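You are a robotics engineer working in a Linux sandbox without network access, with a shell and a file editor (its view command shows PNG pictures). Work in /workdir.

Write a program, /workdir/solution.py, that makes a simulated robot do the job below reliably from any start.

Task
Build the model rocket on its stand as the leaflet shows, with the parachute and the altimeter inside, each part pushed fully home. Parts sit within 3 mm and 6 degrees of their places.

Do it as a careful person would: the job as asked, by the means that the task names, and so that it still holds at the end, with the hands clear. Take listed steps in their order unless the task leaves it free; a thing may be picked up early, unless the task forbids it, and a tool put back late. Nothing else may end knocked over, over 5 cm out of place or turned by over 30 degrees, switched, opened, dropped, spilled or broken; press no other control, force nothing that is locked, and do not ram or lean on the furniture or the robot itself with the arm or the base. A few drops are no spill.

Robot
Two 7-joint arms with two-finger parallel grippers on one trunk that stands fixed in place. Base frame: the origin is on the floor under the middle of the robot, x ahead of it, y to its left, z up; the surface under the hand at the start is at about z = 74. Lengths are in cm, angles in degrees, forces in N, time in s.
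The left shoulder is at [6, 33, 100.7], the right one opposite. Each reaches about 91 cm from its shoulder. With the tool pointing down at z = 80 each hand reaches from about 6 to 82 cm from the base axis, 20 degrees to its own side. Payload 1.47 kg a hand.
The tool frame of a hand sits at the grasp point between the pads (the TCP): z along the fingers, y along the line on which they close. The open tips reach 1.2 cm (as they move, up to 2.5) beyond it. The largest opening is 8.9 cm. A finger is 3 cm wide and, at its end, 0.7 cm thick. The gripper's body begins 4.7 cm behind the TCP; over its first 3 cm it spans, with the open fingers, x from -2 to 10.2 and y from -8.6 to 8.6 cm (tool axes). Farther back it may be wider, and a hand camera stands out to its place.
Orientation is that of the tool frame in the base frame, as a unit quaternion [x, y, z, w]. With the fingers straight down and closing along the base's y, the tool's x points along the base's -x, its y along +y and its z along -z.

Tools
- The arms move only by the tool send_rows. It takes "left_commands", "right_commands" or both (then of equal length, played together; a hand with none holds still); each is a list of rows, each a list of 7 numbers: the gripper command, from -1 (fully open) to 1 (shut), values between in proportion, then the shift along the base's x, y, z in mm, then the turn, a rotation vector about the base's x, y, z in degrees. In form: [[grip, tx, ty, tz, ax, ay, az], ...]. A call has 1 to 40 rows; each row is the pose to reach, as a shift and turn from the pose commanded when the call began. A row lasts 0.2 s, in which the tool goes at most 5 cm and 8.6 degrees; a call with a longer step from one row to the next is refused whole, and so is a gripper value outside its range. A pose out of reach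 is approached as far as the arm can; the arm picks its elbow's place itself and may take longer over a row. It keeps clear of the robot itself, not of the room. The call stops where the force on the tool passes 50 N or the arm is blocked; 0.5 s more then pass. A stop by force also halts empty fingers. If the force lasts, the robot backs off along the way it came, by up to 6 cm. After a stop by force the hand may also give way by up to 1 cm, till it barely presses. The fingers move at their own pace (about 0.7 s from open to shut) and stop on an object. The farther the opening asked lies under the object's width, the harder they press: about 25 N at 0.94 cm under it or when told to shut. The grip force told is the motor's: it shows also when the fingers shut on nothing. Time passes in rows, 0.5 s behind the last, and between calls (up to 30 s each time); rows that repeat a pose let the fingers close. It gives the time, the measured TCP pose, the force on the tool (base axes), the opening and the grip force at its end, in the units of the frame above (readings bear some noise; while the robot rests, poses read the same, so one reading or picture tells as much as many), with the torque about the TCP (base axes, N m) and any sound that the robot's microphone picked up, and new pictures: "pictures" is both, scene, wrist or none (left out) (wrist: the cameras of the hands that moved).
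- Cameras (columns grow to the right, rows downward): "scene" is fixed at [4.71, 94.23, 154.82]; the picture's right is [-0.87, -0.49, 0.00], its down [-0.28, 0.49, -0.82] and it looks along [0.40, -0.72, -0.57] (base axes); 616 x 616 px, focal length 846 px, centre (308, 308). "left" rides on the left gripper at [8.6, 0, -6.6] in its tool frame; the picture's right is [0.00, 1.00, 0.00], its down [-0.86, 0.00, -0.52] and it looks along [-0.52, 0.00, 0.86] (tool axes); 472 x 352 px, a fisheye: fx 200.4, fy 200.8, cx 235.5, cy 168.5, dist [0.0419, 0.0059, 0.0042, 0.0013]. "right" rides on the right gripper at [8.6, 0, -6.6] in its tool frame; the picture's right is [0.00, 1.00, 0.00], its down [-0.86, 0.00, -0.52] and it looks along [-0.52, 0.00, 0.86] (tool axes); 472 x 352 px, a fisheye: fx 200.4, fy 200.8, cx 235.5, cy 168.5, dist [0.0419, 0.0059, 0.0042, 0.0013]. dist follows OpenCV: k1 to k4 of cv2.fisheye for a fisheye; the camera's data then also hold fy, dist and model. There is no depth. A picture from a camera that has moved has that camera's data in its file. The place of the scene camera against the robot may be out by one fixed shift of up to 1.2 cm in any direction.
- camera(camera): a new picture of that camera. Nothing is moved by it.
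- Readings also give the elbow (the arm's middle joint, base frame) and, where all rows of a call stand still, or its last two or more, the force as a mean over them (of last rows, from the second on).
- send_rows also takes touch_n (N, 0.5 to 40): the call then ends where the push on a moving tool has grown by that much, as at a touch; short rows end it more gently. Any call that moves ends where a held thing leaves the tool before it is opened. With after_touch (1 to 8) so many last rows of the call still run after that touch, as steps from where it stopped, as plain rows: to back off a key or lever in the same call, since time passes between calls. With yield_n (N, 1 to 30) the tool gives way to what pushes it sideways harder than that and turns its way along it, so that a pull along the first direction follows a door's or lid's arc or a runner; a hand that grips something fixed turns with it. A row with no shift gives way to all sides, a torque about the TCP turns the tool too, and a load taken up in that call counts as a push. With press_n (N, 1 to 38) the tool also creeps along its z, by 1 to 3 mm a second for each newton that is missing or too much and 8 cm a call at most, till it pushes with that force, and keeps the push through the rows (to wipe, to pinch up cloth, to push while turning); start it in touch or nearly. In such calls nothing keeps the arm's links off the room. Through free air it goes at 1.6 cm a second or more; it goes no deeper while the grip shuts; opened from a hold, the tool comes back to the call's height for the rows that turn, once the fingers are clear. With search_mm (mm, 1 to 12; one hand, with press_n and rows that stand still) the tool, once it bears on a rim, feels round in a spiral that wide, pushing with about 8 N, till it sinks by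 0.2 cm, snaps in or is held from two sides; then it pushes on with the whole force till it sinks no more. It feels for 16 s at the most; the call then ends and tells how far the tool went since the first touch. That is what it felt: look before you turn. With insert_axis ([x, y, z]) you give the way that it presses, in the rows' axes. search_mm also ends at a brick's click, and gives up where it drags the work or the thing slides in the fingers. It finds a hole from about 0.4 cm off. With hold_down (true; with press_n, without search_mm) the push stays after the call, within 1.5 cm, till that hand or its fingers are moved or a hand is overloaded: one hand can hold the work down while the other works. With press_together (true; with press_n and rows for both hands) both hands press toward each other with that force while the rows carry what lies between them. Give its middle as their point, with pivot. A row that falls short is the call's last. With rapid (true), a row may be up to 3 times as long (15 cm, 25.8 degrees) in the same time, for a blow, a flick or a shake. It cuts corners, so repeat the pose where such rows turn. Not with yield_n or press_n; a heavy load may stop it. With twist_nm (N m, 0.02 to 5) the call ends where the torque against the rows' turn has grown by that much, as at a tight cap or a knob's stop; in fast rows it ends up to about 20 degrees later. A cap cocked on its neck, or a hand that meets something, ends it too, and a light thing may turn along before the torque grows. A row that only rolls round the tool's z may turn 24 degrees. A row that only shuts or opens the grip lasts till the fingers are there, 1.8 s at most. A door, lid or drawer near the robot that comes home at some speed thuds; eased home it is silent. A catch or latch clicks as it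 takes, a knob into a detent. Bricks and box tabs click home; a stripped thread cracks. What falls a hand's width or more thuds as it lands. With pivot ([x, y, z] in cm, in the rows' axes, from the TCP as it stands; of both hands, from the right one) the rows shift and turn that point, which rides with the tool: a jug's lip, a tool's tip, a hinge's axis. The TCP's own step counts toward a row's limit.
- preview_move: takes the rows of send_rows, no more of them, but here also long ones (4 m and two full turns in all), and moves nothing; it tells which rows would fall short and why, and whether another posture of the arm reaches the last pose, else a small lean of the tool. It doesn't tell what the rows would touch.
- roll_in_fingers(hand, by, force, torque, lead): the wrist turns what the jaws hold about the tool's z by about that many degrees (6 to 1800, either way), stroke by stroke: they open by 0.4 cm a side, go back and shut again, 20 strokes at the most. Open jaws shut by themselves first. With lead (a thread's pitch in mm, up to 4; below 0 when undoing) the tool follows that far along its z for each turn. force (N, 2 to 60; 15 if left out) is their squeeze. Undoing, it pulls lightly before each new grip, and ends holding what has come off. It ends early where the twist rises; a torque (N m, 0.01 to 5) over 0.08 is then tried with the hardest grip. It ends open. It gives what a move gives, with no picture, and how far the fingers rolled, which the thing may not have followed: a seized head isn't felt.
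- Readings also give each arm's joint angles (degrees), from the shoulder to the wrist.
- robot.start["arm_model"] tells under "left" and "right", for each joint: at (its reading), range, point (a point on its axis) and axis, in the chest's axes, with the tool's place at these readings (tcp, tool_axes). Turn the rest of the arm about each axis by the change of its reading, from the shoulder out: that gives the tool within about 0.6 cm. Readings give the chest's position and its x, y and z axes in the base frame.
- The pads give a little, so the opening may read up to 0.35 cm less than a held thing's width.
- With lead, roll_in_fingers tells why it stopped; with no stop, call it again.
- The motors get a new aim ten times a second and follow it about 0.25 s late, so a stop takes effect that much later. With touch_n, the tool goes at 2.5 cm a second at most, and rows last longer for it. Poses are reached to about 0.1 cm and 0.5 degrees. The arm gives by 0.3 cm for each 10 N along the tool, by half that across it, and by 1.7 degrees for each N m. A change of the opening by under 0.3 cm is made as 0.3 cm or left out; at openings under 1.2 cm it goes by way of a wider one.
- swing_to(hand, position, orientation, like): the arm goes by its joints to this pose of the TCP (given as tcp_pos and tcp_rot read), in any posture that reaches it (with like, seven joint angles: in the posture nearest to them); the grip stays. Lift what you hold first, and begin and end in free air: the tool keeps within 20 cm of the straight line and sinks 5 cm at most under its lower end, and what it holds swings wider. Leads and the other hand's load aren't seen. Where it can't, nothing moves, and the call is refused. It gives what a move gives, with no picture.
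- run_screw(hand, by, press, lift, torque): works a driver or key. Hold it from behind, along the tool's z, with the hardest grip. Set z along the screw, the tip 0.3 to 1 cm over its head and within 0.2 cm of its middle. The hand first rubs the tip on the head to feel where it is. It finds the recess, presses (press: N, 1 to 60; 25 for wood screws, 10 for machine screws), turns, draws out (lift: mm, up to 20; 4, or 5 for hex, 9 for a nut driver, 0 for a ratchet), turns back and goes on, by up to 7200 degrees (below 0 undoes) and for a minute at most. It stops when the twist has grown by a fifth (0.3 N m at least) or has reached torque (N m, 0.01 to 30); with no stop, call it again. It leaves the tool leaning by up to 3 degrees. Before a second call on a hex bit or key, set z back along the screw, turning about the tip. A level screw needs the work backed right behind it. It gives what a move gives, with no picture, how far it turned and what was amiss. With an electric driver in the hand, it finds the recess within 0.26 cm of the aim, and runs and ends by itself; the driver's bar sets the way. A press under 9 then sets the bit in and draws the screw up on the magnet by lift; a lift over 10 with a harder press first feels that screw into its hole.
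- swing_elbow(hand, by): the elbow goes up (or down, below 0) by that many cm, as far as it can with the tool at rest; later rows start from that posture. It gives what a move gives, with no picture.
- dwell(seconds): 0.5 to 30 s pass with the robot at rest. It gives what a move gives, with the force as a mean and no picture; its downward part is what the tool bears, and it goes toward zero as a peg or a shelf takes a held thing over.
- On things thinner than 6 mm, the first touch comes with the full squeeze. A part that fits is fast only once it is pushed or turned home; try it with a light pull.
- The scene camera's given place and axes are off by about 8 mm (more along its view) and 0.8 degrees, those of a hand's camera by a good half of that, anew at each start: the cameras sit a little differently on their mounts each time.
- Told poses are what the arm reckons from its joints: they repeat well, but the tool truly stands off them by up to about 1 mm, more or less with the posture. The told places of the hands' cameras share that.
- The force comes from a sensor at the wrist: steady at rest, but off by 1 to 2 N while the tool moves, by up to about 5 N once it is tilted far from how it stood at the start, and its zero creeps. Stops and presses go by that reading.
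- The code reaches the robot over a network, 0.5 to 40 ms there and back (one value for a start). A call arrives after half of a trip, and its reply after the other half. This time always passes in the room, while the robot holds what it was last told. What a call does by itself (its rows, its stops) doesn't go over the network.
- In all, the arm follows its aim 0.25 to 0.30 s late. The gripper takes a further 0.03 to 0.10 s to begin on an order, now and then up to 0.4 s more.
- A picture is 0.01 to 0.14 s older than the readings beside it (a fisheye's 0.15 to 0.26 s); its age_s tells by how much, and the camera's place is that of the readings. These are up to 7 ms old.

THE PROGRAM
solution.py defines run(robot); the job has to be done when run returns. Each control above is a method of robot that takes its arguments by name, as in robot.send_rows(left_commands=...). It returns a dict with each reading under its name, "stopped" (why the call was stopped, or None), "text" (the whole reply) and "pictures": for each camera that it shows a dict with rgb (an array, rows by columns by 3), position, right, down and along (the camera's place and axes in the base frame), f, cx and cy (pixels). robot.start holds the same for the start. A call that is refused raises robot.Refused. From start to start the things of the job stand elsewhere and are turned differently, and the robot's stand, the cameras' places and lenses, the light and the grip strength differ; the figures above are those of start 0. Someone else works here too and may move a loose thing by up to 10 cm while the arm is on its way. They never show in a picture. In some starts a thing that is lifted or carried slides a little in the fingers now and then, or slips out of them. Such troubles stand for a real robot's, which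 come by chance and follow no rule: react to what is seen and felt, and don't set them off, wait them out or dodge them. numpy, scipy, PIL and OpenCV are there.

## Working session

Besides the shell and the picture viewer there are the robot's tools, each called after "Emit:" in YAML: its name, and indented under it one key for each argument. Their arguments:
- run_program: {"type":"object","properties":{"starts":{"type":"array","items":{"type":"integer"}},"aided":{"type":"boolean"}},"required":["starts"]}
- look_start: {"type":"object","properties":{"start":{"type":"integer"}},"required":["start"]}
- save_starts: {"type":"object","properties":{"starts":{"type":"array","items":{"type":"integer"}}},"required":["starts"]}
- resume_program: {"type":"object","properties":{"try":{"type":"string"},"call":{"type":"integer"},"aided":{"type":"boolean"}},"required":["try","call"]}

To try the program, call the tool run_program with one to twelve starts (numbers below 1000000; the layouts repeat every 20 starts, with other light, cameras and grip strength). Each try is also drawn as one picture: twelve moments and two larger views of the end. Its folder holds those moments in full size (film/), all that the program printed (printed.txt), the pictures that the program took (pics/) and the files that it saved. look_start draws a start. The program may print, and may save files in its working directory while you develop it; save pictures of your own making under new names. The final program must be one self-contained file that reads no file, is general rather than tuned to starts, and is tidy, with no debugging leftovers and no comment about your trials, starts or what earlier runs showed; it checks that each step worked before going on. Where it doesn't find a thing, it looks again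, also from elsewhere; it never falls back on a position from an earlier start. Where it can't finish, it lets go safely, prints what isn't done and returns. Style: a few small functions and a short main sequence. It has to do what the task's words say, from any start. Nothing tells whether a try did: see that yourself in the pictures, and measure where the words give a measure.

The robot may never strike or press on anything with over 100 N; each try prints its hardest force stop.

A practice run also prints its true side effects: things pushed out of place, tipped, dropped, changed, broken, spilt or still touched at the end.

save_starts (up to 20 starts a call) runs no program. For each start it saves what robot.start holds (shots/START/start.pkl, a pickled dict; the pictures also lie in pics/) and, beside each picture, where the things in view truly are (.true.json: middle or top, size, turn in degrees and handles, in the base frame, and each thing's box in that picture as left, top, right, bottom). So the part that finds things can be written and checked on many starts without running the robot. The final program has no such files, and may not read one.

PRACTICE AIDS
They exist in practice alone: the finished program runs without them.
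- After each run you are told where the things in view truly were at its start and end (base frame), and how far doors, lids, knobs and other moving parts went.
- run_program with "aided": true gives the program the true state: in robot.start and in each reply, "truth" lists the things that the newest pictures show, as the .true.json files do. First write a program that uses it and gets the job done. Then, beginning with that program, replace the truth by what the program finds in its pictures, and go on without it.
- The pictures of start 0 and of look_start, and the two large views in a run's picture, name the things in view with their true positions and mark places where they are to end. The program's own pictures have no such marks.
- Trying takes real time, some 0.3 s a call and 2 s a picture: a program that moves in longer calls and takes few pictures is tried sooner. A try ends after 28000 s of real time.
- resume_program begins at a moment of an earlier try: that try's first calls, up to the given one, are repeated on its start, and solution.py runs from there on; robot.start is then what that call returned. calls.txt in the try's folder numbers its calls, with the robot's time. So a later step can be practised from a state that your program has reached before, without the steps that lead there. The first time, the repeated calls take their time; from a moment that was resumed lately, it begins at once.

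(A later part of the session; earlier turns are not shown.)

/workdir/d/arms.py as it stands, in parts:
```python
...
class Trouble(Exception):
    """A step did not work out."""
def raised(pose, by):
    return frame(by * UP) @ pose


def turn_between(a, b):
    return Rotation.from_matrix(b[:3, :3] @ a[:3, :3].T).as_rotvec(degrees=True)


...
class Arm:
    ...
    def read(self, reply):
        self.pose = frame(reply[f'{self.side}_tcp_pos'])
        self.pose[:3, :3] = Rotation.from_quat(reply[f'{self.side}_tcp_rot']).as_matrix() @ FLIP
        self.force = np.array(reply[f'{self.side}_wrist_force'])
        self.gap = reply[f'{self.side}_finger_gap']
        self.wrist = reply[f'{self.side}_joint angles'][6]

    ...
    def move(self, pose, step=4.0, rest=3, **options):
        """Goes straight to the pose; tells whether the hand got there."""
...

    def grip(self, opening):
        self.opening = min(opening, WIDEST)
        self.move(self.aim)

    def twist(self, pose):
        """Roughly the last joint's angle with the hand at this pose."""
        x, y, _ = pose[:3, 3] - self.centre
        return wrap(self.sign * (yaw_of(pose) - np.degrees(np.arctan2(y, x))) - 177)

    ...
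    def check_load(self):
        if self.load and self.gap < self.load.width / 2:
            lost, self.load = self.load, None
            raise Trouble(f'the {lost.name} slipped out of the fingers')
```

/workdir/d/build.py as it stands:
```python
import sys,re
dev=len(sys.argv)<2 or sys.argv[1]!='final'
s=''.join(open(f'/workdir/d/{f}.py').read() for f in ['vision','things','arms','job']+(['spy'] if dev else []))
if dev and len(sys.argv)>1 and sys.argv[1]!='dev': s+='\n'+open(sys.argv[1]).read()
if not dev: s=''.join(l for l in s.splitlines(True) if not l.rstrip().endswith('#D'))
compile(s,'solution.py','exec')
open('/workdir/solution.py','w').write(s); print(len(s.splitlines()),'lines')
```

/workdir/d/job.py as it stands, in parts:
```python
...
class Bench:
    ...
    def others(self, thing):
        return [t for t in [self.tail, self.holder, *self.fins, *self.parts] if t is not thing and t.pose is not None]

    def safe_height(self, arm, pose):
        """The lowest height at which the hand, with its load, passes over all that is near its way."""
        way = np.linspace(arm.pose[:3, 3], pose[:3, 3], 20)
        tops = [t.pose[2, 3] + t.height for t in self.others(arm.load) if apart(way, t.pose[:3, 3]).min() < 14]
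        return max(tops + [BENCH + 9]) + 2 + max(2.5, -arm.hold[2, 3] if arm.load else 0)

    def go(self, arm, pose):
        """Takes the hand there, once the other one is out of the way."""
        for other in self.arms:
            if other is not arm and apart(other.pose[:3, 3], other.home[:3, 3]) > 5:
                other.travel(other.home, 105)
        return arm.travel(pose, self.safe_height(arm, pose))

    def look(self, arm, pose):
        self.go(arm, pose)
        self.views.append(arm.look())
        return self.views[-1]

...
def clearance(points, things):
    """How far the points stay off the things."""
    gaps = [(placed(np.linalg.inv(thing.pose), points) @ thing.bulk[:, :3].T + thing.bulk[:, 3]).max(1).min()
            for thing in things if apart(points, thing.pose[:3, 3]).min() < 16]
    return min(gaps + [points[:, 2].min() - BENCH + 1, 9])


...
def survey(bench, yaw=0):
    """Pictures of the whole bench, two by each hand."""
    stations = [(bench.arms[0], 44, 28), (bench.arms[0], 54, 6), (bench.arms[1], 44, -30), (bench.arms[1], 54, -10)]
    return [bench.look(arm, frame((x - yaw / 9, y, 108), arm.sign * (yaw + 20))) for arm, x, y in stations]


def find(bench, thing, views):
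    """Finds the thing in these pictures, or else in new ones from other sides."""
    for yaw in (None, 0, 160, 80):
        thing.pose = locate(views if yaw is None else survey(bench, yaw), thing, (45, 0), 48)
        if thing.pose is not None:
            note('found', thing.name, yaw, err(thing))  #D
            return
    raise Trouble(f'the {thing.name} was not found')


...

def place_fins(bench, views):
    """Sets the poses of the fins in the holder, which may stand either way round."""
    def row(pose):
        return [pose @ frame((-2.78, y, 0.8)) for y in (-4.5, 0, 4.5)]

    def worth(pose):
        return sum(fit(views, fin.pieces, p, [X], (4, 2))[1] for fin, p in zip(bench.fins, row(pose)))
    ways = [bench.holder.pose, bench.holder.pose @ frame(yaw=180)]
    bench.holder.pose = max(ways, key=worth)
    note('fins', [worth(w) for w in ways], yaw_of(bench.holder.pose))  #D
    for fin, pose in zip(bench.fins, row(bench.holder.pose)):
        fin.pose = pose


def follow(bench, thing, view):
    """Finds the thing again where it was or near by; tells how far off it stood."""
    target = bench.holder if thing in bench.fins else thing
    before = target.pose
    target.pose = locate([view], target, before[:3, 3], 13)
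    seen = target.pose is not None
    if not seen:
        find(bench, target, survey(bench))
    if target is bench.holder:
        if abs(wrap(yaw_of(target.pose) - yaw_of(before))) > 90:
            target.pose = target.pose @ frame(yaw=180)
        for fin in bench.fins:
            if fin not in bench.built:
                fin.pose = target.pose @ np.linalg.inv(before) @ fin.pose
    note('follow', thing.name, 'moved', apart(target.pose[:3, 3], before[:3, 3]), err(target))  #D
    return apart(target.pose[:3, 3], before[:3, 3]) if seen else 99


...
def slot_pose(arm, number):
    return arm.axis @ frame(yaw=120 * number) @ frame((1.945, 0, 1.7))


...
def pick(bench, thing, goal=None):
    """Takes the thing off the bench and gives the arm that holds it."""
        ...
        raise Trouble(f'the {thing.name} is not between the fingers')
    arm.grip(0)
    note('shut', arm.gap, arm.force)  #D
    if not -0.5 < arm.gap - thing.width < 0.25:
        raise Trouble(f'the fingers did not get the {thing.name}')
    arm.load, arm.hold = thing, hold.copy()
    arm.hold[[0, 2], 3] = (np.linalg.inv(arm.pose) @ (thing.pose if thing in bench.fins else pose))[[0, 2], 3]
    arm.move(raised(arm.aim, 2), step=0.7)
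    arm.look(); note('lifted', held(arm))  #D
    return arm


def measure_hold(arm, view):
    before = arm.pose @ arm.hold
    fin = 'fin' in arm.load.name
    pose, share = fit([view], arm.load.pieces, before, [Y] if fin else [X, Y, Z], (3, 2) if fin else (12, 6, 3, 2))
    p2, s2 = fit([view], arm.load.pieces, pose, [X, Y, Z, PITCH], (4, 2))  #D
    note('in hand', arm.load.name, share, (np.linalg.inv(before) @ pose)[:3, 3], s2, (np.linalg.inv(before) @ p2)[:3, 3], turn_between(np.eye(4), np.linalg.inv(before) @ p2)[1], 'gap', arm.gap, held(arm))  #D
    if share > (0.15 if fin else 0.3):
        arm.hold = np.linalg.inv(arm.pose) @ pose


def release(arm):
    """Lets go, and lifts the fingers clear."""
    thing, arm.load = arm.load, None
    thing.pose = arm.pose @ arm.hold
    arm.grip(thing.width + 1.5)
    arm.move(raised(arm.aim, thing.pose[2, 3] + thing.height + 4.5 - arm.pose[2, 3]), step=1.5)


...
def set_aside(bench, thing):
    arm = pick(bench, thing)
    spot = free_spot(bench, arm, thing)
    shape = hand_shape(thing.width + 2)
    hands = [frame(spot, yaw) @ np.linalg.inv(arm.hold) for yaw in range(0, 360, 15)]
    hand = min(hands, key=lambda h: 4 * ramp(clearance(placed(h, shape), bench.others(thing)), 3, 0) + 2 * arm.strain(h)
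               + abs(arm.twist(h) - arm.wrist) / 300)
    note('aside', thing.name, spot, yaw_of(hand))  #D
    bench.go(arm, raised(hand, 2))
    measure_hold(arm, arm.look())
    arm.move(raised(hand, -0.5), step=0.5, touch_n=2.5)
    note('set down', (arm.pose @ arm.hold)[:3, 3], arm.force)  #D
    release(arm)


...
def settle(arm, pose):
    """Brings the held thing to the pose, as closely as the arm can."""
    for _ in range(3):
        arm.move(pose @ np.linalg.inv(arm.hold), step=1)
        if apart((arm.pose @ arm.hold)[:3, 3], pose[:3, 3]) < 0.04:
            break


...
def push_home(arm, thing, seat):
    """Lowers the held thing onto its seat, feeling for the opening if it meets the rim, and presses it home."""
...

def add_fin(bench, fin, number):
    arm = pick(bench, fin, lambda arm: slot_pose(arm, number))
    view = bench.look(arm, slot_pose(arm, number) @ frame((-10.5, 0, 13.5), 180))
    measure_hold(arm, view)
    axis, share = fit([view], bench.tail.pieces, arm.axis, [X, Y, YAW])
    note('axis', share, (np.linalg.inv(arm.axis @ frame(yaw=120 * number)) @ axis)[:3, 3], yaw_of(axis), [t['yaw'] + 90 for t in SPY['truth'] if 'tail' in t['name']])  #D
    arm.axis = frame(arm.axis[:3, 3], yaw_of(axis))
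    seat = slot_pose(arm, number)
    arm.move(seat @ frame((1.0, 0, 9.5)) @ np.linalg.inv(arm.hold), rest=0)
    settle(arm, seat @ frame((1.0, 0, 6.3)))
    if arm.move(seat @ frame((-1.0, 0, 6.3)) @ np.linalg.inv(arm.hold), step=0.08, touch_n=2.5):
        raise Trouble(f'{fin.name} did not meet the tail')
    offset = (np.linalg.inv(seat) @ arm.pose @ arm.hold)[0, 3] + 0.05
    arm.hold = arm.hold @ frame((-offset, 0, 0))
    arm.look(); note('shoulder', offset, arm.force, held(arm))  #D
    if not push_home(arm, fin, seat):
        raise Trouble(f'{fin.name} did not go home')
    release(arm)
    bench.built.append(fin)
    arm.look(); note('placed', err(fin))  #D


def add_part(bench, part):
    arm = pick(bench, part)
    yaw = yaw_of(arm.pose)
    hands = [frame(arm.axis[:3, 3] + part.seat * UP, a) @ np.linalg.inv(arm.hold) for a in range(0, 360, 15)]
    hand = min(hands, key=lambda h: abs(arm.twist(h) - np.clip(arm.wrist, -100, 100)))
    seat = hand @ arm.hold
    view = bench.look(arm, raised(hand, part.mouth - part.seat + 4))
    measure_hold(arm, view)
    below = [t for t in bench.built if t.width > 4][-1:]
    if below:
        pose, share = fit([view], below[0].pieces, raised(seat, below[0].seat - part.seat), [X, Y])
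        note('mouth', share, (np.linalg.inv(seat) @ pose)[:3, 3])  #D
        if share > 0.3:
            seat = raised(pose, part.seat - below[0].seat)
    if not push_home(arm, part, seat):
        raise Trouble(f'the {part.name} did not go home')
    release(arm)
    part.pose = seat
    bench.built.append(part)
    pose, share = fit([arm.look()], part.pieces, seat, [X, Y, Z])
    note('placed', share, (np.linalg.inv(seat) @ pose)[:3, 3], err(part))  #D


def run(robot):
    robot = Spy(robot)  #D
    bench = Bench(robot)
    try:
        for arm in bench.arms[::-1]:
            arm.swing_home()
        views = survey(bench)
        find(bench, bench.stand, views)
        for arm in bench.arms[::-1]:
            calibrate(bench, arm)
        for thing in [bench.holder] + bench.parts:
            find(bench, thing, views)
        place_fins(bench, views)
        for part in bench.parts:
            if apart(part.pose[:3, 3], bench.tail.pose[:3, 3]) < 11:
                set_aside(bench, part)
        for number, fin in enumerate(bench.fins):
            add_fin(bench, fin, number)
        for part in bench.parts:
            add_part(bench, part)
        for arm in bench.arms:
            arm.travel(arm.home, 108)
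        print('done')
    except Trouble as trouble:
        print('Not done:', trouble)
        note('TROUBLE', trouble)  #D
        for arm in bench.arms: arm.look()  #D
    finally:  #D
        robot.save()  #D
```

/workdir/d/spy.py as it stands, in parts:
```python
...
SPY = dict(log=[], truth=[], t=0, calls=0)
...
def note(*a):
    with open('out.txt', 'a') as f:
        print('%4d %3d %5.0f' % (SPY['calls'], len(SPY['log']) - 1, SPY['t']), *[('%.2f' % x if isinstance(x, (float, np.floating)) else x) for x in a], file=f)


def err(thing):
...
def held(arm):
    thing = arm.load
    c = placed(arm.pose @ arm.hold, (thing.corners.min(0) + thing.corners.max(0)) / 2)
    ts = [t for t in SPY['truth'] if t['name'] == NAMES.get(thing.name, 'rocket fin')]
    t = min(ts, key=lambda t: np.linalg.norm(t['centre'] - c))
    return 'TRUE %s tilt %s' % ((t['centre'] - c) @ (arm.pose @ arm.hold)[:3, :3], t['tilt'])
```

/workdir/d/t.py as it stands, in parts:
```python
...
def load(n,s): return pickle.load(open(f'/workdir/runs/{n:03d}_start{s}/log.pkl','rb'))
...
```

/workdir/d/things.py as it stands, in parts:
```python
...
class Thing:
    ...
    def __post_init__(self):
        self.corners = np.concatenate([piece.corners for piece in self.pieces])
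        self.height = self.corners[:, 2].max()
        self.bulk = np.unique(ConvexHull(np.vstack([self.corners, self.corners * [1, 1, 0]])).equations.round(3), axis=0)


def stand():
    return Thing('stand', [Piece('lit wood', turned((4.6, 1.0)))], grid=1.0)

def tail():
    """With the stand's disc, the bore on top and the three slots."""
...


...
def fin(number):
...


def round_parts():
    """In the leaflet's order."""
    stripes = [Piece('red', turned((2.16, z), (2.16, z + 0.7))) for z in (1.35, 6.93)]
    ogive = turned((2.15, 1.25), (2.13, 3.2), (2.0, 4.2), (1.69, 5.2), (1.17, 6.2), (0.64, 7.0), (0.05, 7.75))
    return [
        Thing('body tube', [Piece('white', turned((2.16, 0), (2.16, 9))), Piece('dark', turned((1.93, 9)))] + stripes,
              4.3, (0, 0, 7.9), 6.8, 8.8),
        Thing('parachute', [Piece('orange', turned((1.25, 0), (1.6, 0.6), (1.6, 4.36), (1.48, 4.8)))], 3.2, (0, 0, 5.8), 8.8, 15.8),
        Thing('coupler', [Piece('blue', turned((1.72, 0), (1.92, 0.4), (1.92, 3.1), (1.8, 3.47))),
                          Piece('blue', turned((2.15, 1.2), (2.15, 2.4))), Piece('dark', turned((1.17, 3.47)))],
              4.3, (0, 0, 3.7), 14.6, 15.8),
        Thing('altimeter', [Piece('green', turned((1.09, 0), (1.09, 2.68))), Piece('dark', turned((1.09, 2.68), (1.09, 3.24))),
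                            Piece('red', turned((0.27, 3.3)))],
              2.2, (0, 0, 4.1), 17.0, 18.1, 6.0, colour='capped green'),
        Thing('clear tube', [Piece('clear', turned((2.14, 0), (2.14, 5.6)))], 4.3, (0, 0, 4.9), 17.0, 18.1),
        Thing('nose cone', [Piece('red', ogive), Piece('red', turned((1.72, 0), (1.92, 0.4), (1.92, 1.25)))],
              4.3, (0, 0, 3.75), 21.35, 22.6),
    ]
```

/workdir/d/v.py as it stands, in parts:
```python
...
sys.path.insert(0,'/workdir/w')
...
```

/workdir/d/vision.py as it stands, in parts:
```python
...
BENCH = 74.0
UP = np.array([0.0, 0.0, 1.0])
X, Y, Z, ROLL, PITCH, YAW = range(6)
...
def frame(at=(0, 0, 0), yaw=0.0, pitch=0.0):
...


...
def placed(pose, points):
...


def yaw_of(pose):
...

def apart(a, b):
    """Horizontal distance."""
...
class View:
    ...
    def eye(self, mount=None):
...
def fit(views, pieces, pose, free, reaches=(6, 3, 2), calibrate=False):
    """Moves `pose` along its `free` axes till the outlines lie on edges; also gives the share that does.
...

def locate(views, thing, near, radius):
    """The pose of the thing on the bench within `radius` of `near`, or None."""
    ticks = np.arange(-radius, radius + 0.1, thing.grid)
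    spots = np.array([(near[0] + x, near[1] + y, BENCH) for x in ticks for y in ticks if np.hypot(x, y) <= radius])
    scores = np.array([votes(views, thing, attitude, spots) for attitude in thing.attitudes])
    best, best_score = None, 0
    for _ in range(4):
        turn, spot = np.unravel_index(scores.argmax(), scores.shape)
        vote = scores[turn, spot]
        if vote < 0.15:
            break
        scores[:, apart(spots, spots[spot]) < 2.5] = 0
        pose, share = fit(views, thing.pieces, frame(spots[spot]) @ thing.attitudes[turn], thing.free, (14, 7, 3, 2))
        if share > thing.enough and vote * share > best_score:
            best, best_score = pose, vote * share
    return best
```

```bash
cd /workdir; f(){ sed -n "/$2/,\$p" runs/015_start$1/out.txt | grep -v "      z \|follow\|shut\|unloaded\|touch|" | cut -c1-170; }; f 0 'grasp fin'; f 2 ' fins' | cut -c1-260 | head -5; f 3 'grasp fin'
```

```text
  99  25   138 grasp fin 1 left yaw 179.04 lean 1.00 cost 4.46 room 0.63
 106  27   147 at fin 1 0.85 [ 0.16 -0.04  0.  ] err [-0.18  0.02  0.  ] true [54.5, 24.1, 77.3] tilt 0
 109  28   151 lifted TRUE [ 0.17  0.02 -0.  ] tilt 0
 113  29   155 in hand fin 1 0.39 [-0.   -0.02  0.  ] 0.41 [-0.15 -0.02 -0.11] 0.66 gap 0.40 TRUE [ 0.18  0.03 -0.07] tilt 0
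 113  29   155 axis 0.71 [-0.02  0.02  0.  ] -0.27 [0.0]
 117  30   162 shoulder -0.06 [ 0.9 -0.2 -0.3] TRUE [ 0.07  0.02 -0.04] tilt 0
 134  31   181 home 0.09 TRUE [ 0.1  -0.    0.02] tilt 0
 138  32   186 placed err [-0.14 -0.05  0.08] true [57.6, 4.0, 78.2] tilt 1
 139  32   186 grasp fin 2 left yaw 178.98 lean 1.00 cost 5.23 room 0.63
 146  34   195 at fin 2 0.85 [ 0.15 -0.03  0.  ] err [-0.11 -0.02  0.  ] true [54.5, 28.6, 77.3] tilt 0
 149  35   198 lifted TRUE [0.08 0.   0.04] tilt 0
 150  35   200    >> send_rows ['stopped in row 3 (left hand): the held thing left the tool; the commanded pose is now the measured one']
 150  35   200 TROUBLE the fin 2 slipped out of the fingers
 152  37   200 NoneType: None

  62  17    82 fins [np.float64(0.8282358332838266), np.float64(0.3539471675064895)] 2.82
  62  17    82 TROUBLE there is no way to take the fin 1
  64  19    82 NoneType: None

  63  17    80 grasp fin 1 left yaw -170.95 lean 1.00 cost 3.69 room 0.63
  69  19   101 at fin 1 0.82 [ 0.1  -0.04  0.  ] err [ 0.1  -0.08  0.  ] true [36.6, 7.6, 77.3] tilt 0
  72  20   105 lifted TRUE [-0.11  0.09 -0.07] tilt 0
  76  21   111 in hand fin 1 0.39 [-0.   -0.03  0.  ] 0.43 [-0.14 -0.03 -0.08] 0.98 gap 0.41 TRUE [-0.16  0.08 -0.01] tilt 0
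  76  21   111 axis 0.70 [-0.07 -0.06  0.  ] -0.30 [0.0]
  82  22   121 shoulder -0.05 [ 1.  -0.3  0.2] TRUE [-0.19  0.09 -0.03] tilt 0
  99  23   140 home 0.11 TRUE [-0.19  0.06  0.  ] tilt 0
 103  24   145 placed err [ 0.19 -0.11  0.12] true [52.6, -10.9, 78.2] tilt 1
 104  24   145    preview right [35.69 11.92 78.56] -170.87 right hand would fall short: row 2, 3 (row 2: the arm would meet the other arm; short by 35.5 cm and 67.0 degr
 105  24   145 grasp fin 2 left yaw -170.87 lean 1.00 cost 5.61 room 0.63
 112  26   154 at fin 2 0.91 [0.05 0.03 0.  ] err [ 0.18 -0.06  0.  ] true [35.8, 12.0, 77.3] tilt 0
 115  27   158 lifted TRUE [-0.18  0.1  -0.05] tilt 0
 119  28   164 in hand fin 2 0.32 [ 0.   -0.02  0.  ] 0.89 [-12.05   0.05  -6.37] 0.20 gap 0.41 TRUE [-0.04 -0.01 -0.11] tilt 0
 119  28   164 axis 0.68 [ 0.05 -0.01  0.  ] -0.32 [0.0]
 123  29   171 shoulder 0.08 [-0.2  0.3  0.1] TRUE [ 0.02 -0.01 -0.1 ] tilt 0
 139  30   189 home 0.13 TRUE [ 0.08  0.02 -0.02] tilt 0
 143  31   194 placed err [ 0.05 -0.05  0.14] true [45.5, -6.8, 78.2] tilt 1
 144  31   194 grasp fin 3 left yaw -170.90 lean 1.00 cost 1.93 room 1.27
 151  33   204 at fin 3 0.83 [0.1  0.02 0.  ] err [ 0.15 -0.04  0.  ] true [35.1, 16.4, 77.3] tilt 0
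 154  34   208 lifted TRUE [-0.15  0.04  0.06] tilt 0
 159  35   215 in hand fin 3 0.32 [0.   0.08 0.  ] 0.41 [-0.11  0.08 -0.28] -2.05 gap 0.41 TRUE [-0.06 -0.02 -0.02] tilt 0
 159  35   215 axis 0.67 [0.02 0.02 0.  ] -0.61 [0.0]
 165  36   225 shoulder -0.03 [-0.5 -1.1  0. ] TRUE [-0.13 -0.17  0.03] tilt 0
 180  37   242 home 0.10 TRUE [-0.1  -0.1   0.01] tilt 0
 184  38   247 placed err [ 0.1  -0.08  0.08] true [45.3, -15.1, 78.2] tilt 1
 185  38   247    preview right [ 43.31 -23.19  81.9 ] -45.00 right hand would fall short: row 2 (row 2: the arm would meet the other arm; short by 0.4 cm and 0.0 degrees
 186  38   247 grasp body tube right yaw -60.00 lean 1.00 cost 0.22 room 3.58
 195  40   264 at body tube 0.80 [0.03 0.02 0.  ] err [-0.02  0.11  0.  ] true [43.3, -23.3, 78.5] tilt 0
 198  41   267 lifted TRUE [ 0.06 -0.01  0.01] tilt 0
 202  42   271 in hand body tube 0.63 [ 0.08  0.05 -1.03] 0.63 [ 0.08  0.05 -1.04] 0.11 gap 4.22 TRUE [ 0.08 -0.   -0.99] tilt 0
 214  43   285 home -0.09 TRUE [ 0.07 -0.07  0.09] tilt 0
 218  44   290 placed 0.70 [-0.11 -0.07 -0.  ] err [0.11 0.11 0.  ] true [47.7, -11.0, 85.3] tilt 0
 219  44   290 grasp parachute right yaw 180.00 lean 1.00 cost 0.72 room 1.97
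 226  46   300 at parachute 0.93 [-0.04 -0.01  0.  ] err [0.16 0.05 0.  ] true [32.5, -7.3, 76.4] tilt 0
 229  47   304 lifted TRUE [ 0.21 -0.01  0.05] tilt 0
 233  48   308 in hand parachute 1.00 [ 0.1  -0.13 -0.03] 1.00 [ 0.08 -0.13 -0.05] 0.88 gap 3.23 TRUE [ 0.25  0.02 -0.02] tilt 0
 233  48   308 mouth 0.54 [ 0.05 -0.   -2.  ]
 247  49   325 placed 0.33 [-0.28 -0.05  0.4 ] err [0.16 0.02 0.  ] true [47.6, -10.9, 85.2] tilt 0
 248  49   325 grasp coupler right yaw 120.00 lean 1.00 cost 0.16 room 2.36
 254  51   333 at coupler 0.77 [-0.03 -0.03  0.  ] err [-0.01  0.07  0.03] true [55.9, -20.2, 75.7] tilt 0
 257  52   337 lifted TRUE [ 0.03 -0.02  0.02] tilt 0
 261  53   341 in hand coupler 0.78 [-0.09 -0.13  0.11] 0.77 [-0.07 -0.13  0.12] -0.54 gap 4.22 TRUE [-0.04 -0.04 -0.01] tilt 1
 261  53   341 mouth 0.49 [ 0.04  0.02 -7.8 ]
 269  54   350 home 0.07 TRUE [ 0.06  0.13 -0.11] tilt 0
 273  55   355 placed 0.94 [ 0.11 -0.   -0.  ] err [0.07 0.02 0.03] true [47.7, -10.9, 90.3] tilt 0
 274  55   355 grasp altimeter right yaw 180.00 lean 1.00 cost 0.60 room 2.73
 280  57   362 at altimeter 0.82 [ 0.04 -0.    0.  ] err [-0.04  0.05 -0.05] true [61.1, -12.0, 75.7] tilt 0
 283  58   366 lifted TRUE [-0.06 -0.03  0.07] tilt 0
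 287  59   370 in hand altimeter 0.74 [-0.09 -0.12  0.09] 0.75 [-0.09 -0.12  0.08] 0.41 gap 2.18 TRUE [-0.1   0.01 -0.  ] tilt 0
 287  59   370 mouth 0.90 [ 0.13 -0.11 -2.4 ]
 294  60   378 home 0.10 TRUE [ 0.07  0.12 -0.04] tilt 0
 298  61   383 placed 0.57 [ 0.03  0.02 -0.02] err [-0.04  0.08 -0.05] true [47.7, -10.9, 92.7] tilt 0
 299  61   383 grasp clear tube right yaw 165.00 lean 1.00 cost 0.25 room 3.89
 305  63   391 at clear tube 0.58 [-0.01  0.07  0.  ] err [-0.06  0.13  0.  ] true [32.9, -17.8, 76.8] tilt 0
 308  64   394 lifted TRUE [ 0.   -0.06 -0.03] tilt 0
 312  65   399 in hand clear tube 0.56 [ 0.76 -0.14 -0.57] 0.67 [ 0.55 -0.14 -0.51] 3.28 gap 4.28 TRUE [ 0.01  0.01 -0.03] tilt 1
 312  65   399 mouth 0.58 [ 0.11 -0.07 -2.4 ]
 322  66   411 home 0.03 TRUE [-0.82  0.1   0.66] tilt 17
 326  67   416 placed 0.57 [ 0.02  0.02 -0.38] err [-0.08  0.11  0.  ] true [47.8, -10.9, 93.8] tilt 0
 327  67   416 grasp nose cone left yaw 30.00 lean 1.00 cost 0.42 room 2.74
 337  69   433 at nose cone 0.83 [-0.08  0.01  0.  ] err [ 0.07 -0.08  0.08] true [59.6, 6.6, 77.8] tilt 0
 340  70   436 lifted TRUE [0.03 0.02 0.  ] tilt 0
 344  71   441 in hand nose cone 0.74 [ 0.01 -0.07  0.01] 0.74 [ 0.01 -0.07  0.04] -0.88 gap 4.11 TRUE [0.05 0.03 0.02] tilt 0
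 344  71   441 mouth 0.56 [ 0.01  0.1  -4.35]
 352  72   450 home 0.02 TRUE [ 0.06  0.06 -0.04] tilt 0
 356  73   456 placed 0.97 [ 0.21  0.11 -0.27] err [ 0.07 -0.17  0.02] true [47.8, -10.8, 99.2] tilt 0
 359  73   462 NoneType: None
```

```bash
cd /workdir; f(){ sed -n "/$2/,\$p" runs/015_start$1/out.txt | grep -v "      z \|follow\|shut\|unloaded\|touch|\|grasp\| at " | cut -c1-170; }; f 10 'grasp fin 2'
```

```text
 132  31   181 lifted TRUE [ 0.04  0.03 -2.05] tilt 0
 136  32   188 in hand fin 2 0.25 [ 0.   -0.01  0.  ] 0.32 [-3.21 -0.07 -2.24] -0.32 gap 0.40 TRUE [-0.01 -0.06 -2.49] tilt 2
 136  32   188 axis 0.70 [-0.02  0.04  0.  ] -1.07 [-1.0]
 140  33   194 shoulder 0.56 [-0.4  0.5 -0.1] TRUE [ 0.48 -0.02 -2.47] tilt 2
 153  34   208 home 1.90 TRUE [ 0.49 -0.09 -2.48] tilt 2
 157  35   213 placed err [ 0.93 -1.53  3.  ] true [44.4, -5.1, 77.1] tilt 15
 167  38   226 lifted TRUE [0.06 0.02 0.01] tilt 0
 172  39   233 in hand fin 3 0.28 [-0.   -0.04  0.  ] 0.40 [-0.25 -0.05 -0.16] 0.40 gap 0.40 TRUE [-0.09  0.11 -0.03] tilt 0
 172  39   233 axis 0.69 [0.04 0.02 0.  ] -0.78 [-1.0]
 176  40   241 shoulder 0.01 [-0.8 -1.1  0. ] TRUE [-0.11  0.07 -0.02] tilt 0
 191  41   257 home 0.07 TRUE [-0.05  0.12 -0.06] tilt 1
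 195  42   262 placed err [-0.13 -0.02  0.08] true [45.4, -15.1, 78.2] tilt 1
 206  45   274 lifted TRUE [ 0.01 -0.08  0.04] tilt 0
 210  46   278 in hand body tube 0.66 [ 0.03  0.04 -0.08] 0.67 [ 0.02  0.04 -0.1 ] 0.15 gap 4.28 TRUE [-0.09 -0.04 -0.02] tilt 0
 223  47   294 home -0.10 TRUE [-0.05 -0.04  0.1 ] tilt 0
 227  48   299 placed 0.72 [-0.    0.11 -0.08] err [ 0.02 -0.03  0.  ] true [47.7, -10.9, 85.3] tilt 0
 240  51   316 lifted TRUE [-0.04  0.01  0.03] tilt 0
 244  52   320 in hand parachute 0.95 [ 0.07 -0.13 -0.16] 0.95 [ 0.12 -0.13 -0.11] -2.14 gap 3.27 TRUE [-0.05  0.02  0.02] tilt 0
 244  52   320 mouth 0.48 [ 0.01 -0.08 -2.  ]
 256  53   335 placed 0.37 [ 0.52  0.02 -0.8 ] err [-0.16 -0.1   0.  ] true [47.7, -11.0, 85.2] tilt 0
 266  56   346 lifted TRUE [-0.24  0.04 -0.  ] tilt 0
 270  57   350 in hand coupler 0.90 [-0.02 -0.12 -0.05] 0.89 [-0.06 -0.12 -0.04] 0.50 gap 4.25 TRUE [-0.15  0.04  0.  ] tilt 0
 270  57   350 mouth 0.44 [-0.05 -0.05 -7.8 ]
 278  58   359 home -0.10 TRUE [-0.21  0.15  0.06] tilt 0
 282  59   364 placed 0.87 [ 0.13 -0.06 -0.21] err [-0.14 -0.16  0.03] true [47.7, -10.9, 90.3] tilt 0
 292  62   375 lifted TRUE [-0.19  0.02  0.04] tilt 1
 296  63   379 in hand altimeter 0.76 [ 0.12 -0.12 -0.07] 0.77 [ 0.11 -0.12 -0.09] 0.76 gap 2.15 TRUE [-0.2   0.    0.01] tilt 0
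 296  63   379 mouth 0.85 [-0.07 -0.11 -2.4 ]
 304  64   389 home -0.05 TRUE [-0.25  0.18  0.1 ] tilt 0
 308  65   394 placed 0.56 [ 0.17  0.05 -0.29] err [-0.17 -0.21 -0.05] true [47.7, -10.8, 92.7] tilt 0
 318  68   406 lifted TRUE [-0.25  0.03  0.  ] tilt 0
 322  69   412 in hand clear tube 0.68 [-0.2  -0.11  0.08] 0.71 [-0.21 -0.11  0.07] 0.59 gap 4.20 TRUE [-0.25 -0.06  0.08] tilt 0
 322  69   412 mouth 0.50 [-0.02 -0.05 -2.4 ]
 330  70   422 home 0.02 TRUE [-0.04  0.14 -0.02] tilt 0
 334  71   426 placed 0.69 [ 0.05 -0.03  0.03] err [-0.13 -0.08  0.  ] true [47.7, -11.0, 93.8] tilt 0
 348  74   446 lifted TRUE [-0.01  0.03 -0.08] tilt 0
 352  75   452 in hand nose cone 0.39 [ 0.04 -0.22 -0.04] 0.45 [ 0.12 -0.26  0.06] -7.58 gap 4.20 TRUE [ 0.08 -0.21 -0.19] tilt 3
 352  75   452 mouth 0.25 [ 0.05 -0.17 -4.35]
 363  76   465 home 0.18 TRUE [-0.05  0.01 -0.11] tilt 2
 367  77   470 placed 0.97 [ 0.2   0.07 -0.08] err [0.02 0.07 0.02] true [47.7, -11.0, 99.2] tilt 0
 370  77   476 NoneType: None
```

```bash
cd /workdir; grep found runs/015_start2/out.txt | cut -c1-130; grep -B3 -A3 "slipped\|left the tool" runs/015_start0/calls.txt | cut -c1-200 | head; python3 d/v.py crop 1.8 4 15_10:30-33 15_3:42,65,66,49
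```

```text
  16   3    24 found stand None err [-0.33 -0.25 -4.  ] true [43.1, -1.0, 79.0] tilt 0
  62  17    82 found fin holder None err [ 0.    0.16 -0.1 ] true [40.4, 15.2, 74.9] tilt 0
  62  17    82 found body tube None err [-0.23  0.09  0.  ] true [53.8, 17.0, 78.5] tilt 0
  62  17    82 found parachute None err [15.58 13.66  0.  ] true [23.7, -2.2, 76.4] tilt 0
  62  17    82 found coupler None err [-0.21  0.14  0.03] true [55.0, -11.3, 75.7] tilt 0
  62  17    82 found altimeter None err [ 0.07  0.06 -0.05] true [45.4, 27.3, 75.7] tilt 0
  62  17    82 found clear tube None err [0.12 0.07 0.  ] true [55.9, 7.3, 76.8] tilt 0
  62  17    82 found nose cone None err [0.12 0.18 0.08] true [29.2, 21.5, 77.8] tilt 0
```

View /workdir/w/m.png

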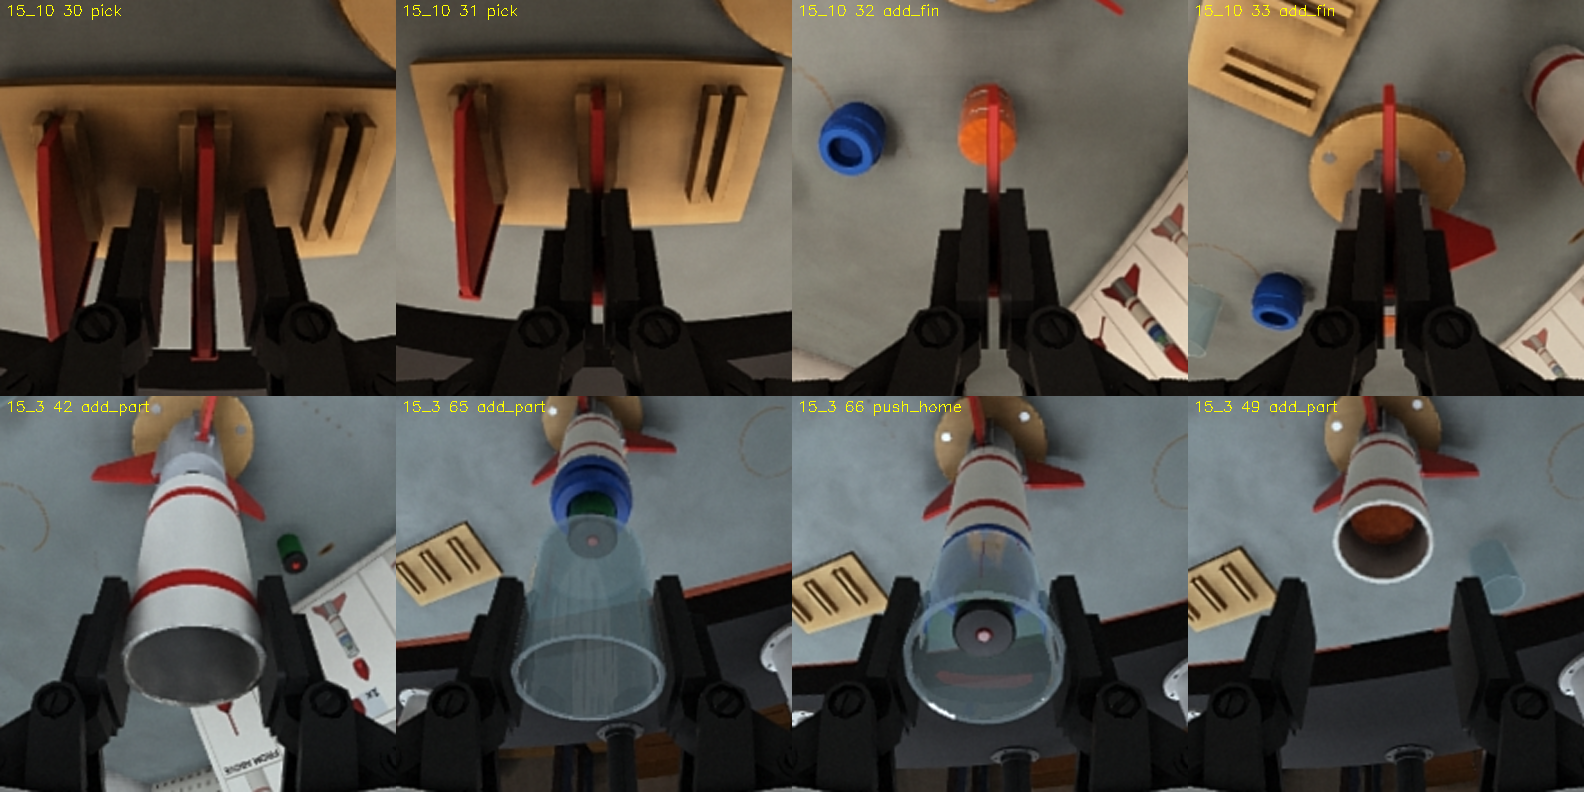

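```bash
cd /workdir; python3 - <<'E'
s=open('d/job.py').read()
s=s.replace("stations = [(bench.arms[0], 44, 28), (bench.arms[0], 54, 6), (bench.arms[1], 44, -30), (bench.arms[1], 54, -10)]","stations = [(bench.arms[0], 38, 28), (bench.arms[0], 48, 6), (bench.arms[1], 38, -30), (bench.arms[1], 48, -10)]")
s=s.replace("frame((x - yaw / 9, y, 108)","frame((x + yaw / 12, y, 108)")
s=s.replace("+ 2 + max(2.5, -arm.hold[2, 3] if arm.load else 0)","+ (3.5 - arm.hold[2, 3] if arm.load else 4.5)")
s=s.replace("max(tops + [BENCH + 9])","max(tops + [BENCH + 6])")
a=s.index("def measure_hold"); b=s.index("def release")
s=s[:a]+'''def measure_hold(arm, view, free):
    before = arm.pose @ arm.hold
    pose, share = fit([view], arm.load.pieces, before, free, (5, 3, 2))
    p2, s2 = fit([view], arm.load.pieces, pose, [X, Y, PITCH], (4, 2))  #D
    note('in hand', arm.load.name, share, (np.linalg.inv(before) @ pose)[:3, 3], s2, (np.linalg.inv(before) @ p2)[:3, 3], turn_between(np.eye(4), np.linalg.inv(before) @ p2)[1], 'gap', arm.gap, held(arm))  #D
    if share > 0.2 and apart(pose[:3, 3], before[:3, 3]) < 0.5:
        arm.hold = np.linalg.inv(arm.pose) @ pose


def touch(arm, pose, way, step):
    """Moves the held thing along `way` till it meets something, which it should at `pose`; notes how it has slid."""
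    way = np.array(way, float)
    if arm.move(pose @ frame(way) @ np.linalg.inv(arm.hold), step=step, touch_n=2.5):
        arm.check_load()
        raise Trouble(f'the {arm.load.name} met nothing')
    arm.check_load()
    way /= np.linalg.norm(way)
    slid = way * (way @ (np.linalg.inv(pose) @ arm.pose @ arm.hold)[:3, 3])
    arm.hold = arm.hold @ frame(-slid)
    note('touch', -slid, arm.force)  #D


'''+s[b:]
s=s.replace('''    bench.go(arm, raised(hand, 2))
    measure_hold(arm, arm.look())
    arm.move(raised(hand, -0.5), step=0.5, touch_n=2.5)
''','''    bench.go(arm, raised(hand, 3.5))
    touch(arm, hand @ arm.hold, (0, 0, -1), 0.3)
''')
a=s.index("def add_fin"); b=s.index("def run")
s=s[:a]+'''def add_fin(bench, fin, number):
    arm = pick(bench, fin, lambda arm: slot_pose(arm, number))
    view = bench.look(arm, slot_pose(arm, number) @ frame((-10.5, 0, 14.5), 180))
    measure_hold(arm, view, [Y])
    axis, share = fit([view], bench.tail.pieces, arm.axis, [X, Y, YAW])
    note('axis', share, (np.linalg.inv(arm.axis @ frame(yaw=120 * number)) @ axis)[:3, 3], yaw_of(axis), [t['yaw'] + 90 for t in SPY['truth'] if 'tail' in t['name']])  #D
    arm.axis = frame(arm.axis[:3, 3], yaw_of(axis))
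    seat = slot_pose(arm, number)
    arm.carry(seat @ frame((-0.9, 0, 10.6)))
    touch(arm, seat @ frame((-0.9, 0, 7.1)), (0, 0, -1), 0.3)
    for x, z in ((-0.9, 7.6), (0.9, 7.6), (0.9, 6.2)):
        arm.carry(seat @ frame((x, 0, z)))
    touch(arm, seat @ frame((-0.05, 0, 6.2)), (-1, 0, 0), 0.08)
    if not push_home(arm, fin, seat):
        raise Trouble(f'{fin.name} did not go home')
    release(arm)
    bench.built.append(fin)
    arm.look(); note('placed', err(fin))  #D


def add_part(bench, part):
    arm = pick(bench, part)
    hands = [frame(arm.axis[:3, 3] + part.seat * UP, a) @ np.linalg.inv(arm.hold) for a in range(0, 360, 15)]
    hand = min(hands, key=lambda h: abs(arm.twist(h) - np.clip(arm.wrist, -100, 100)))
    seat, depth = hand @ arm.hold, part.mouth - part.seat
    rim = seat @ frame((0, 1.0 if part.name == 'parachute' else 0.6, depth))
    bench.go(arm, raised(rim, 3.5) @ np.linalg.inv(arm.hold))
    touch(arm, rim, (0, 0, -1), 0.3)
    arm.carry(raised(rim, 3))
    view = arm.look()
    measure_hold(arm, view, [X, Y])
    below = [t for t in bench.built if t.width > 4][-1:]
    if below:
        pose, share = fit([view], below[0].pieces, raised(seat, below[0].seat - part.seat), [X, Y])
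        note('mouth', share, (np.linalg.inv(seat) @ pose)[:3, 3])  #D
        if share > 0.3:
            seat = raised(pose, part.seat - below[0].seat)
    if not push_home(arm, part, seat):
        raise Trouble(f'the {part.name} did not go home')
    release(arm)
    part.pose = seat
    bench.built.append(part)
    pose, share = fit([arm.look()], part.pieces, seat, [Z])
    note('placed', share, (np.linalg.inv(seat) @ pose)[:3, 3], err(part))  #D


def persist(bench, step, thing, *more):
    for _ in range(4):
        try:
            return step(bench, thing, *more)
        except Trouble as trouble:
            note('TROUBLE', trouble)  #D
            for arm in bench.arms:
                if arm.load:
                    raise
                if apart(arm.pose[:3, 3], arm.home[:3, 3]) > 5:
                    note('   at', arm.pose[:3, 3])  #D
                    arm.grip(thing.width + 2)
                    arm.move(raised(arm.aim, 6))
                    arm.robot.dwell(seconds=3)
                    arm.look(); note('   fell', err(thing))  #D
                    if 'tilt 0' not in err(thing): survey(bench); note('   fell', err(thing)); raise  #D
    raise Trouble(f'the {thing.name} could not be put in place')


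'''+s[b:]
s=s.replace("set_aside(bench, part)\n        for number","persist(bench, set_aside, part)\n        for number").replace("            add_fin(bench, fin, number)","            persist(bench, add_fin, fin, number)").replace("            add_part(bench, part)\n        for arm","            persist(bench, add_part, part)\n        for arm")
s=s.replace("arm.move(pose @ np.linalg.inv(arm.hold), step=1)\n","arm.carry(pose)\n")
s=s.replace("    arm.look(); note('lifted', held(arm))  #D\n","")
s=s.replace("thing.pose = locate(views if yaw is None else survey(bench, yaw), thing, (45, 0), 48)","thing.pose = locate(views if yaw is None else survey(bench, yaw), thing, (45, 0), 48, bench.others(thing))")
s=s.replace("locate([view], target, before[:3, 3], 13)","locate([view], target, before[:3, 3], 13, [] if target is bench.holder else bench.others(target))")
s=s.replace('''        place_fins(bench, views)
''','').replace('''        for thing in [bench.holder] + bench.parts:
''','''        find(bench, bench.holder, views)
        place_fins(bench, views)
        for thing in bench.parts:
''')
s=s.replace('''    gaps = [(placed(np.linalg.inv(thing.pose), points) @ thing.bulk[:, :3].T + thing.bulk[:, 3]).max(1).min()
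            for thing in things if apart(points, thing.pose[:3, 3]).min() < 16]''','''    gaps = [thing.distance(points).min() for thing in things if apart(points, thing.pose[:3, 3]).min() < 16]''')
open('d/job.py','w').write(s)
s=open('d/things.py').read()
s=s.replace('''.equations.round(3), axis=0)
''','''.equations.round(3), axis=0)

    def distance(self, points):
        return (placed(np.linalg.inv(self.pose), points) @ self.bulk[:, :3].T + self.bulk[:, 3]).max(1)
''')
s=s.replace("4.3, (0, 0, 7.9), 6.8, 8.8)","4.3, (0, 0, 7.0), 6.8, 8.8)").replace("3.2, (0, 0, 5.8), 8.8","3.2, (0, 0, 5.3), 8.8").replace("2.2, (0, 0, 4.1), 17.0","2.2, (0, 0, 3.9), 17.0").replace("4.3, (0, 0, 4.9), 17.0","4.3, (0, 0, 4.2), 17.0")
open('d/things.py','w').write(s)
s=open('d/vision.py').read()
s=s.replace('''def locate(views, thing, near, radius):
    """The pose of the thing on the bench within `radius` of `near`, or None."""''','''def locate(views, thing, near, radius, others):
    """The pose of the thing on the bench within `radius` of `near`, beside the `others`; or None."""''')
s=s.replace('''    scores = np.array([votes''','''    for other in others:
        spots = spots[other.distance(spots + 0.5 * UP) > 0.3]
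    scores = np.array([votes''')
open('d/vision.py','w').write(s)
s=open('d/arms.py').read()
s=s.replace('''    def grip(self''','''    def carry(self, pose):
        """Takes the held thing straight to the pose."""
        self.move(pose @ np.linalg.inv(self.hold), step=2)
        self.check_load()

    def grip(self''')
open('d/arms.py','w').write(s)
E
python3 d/build.py
```

```text
909 lines
```

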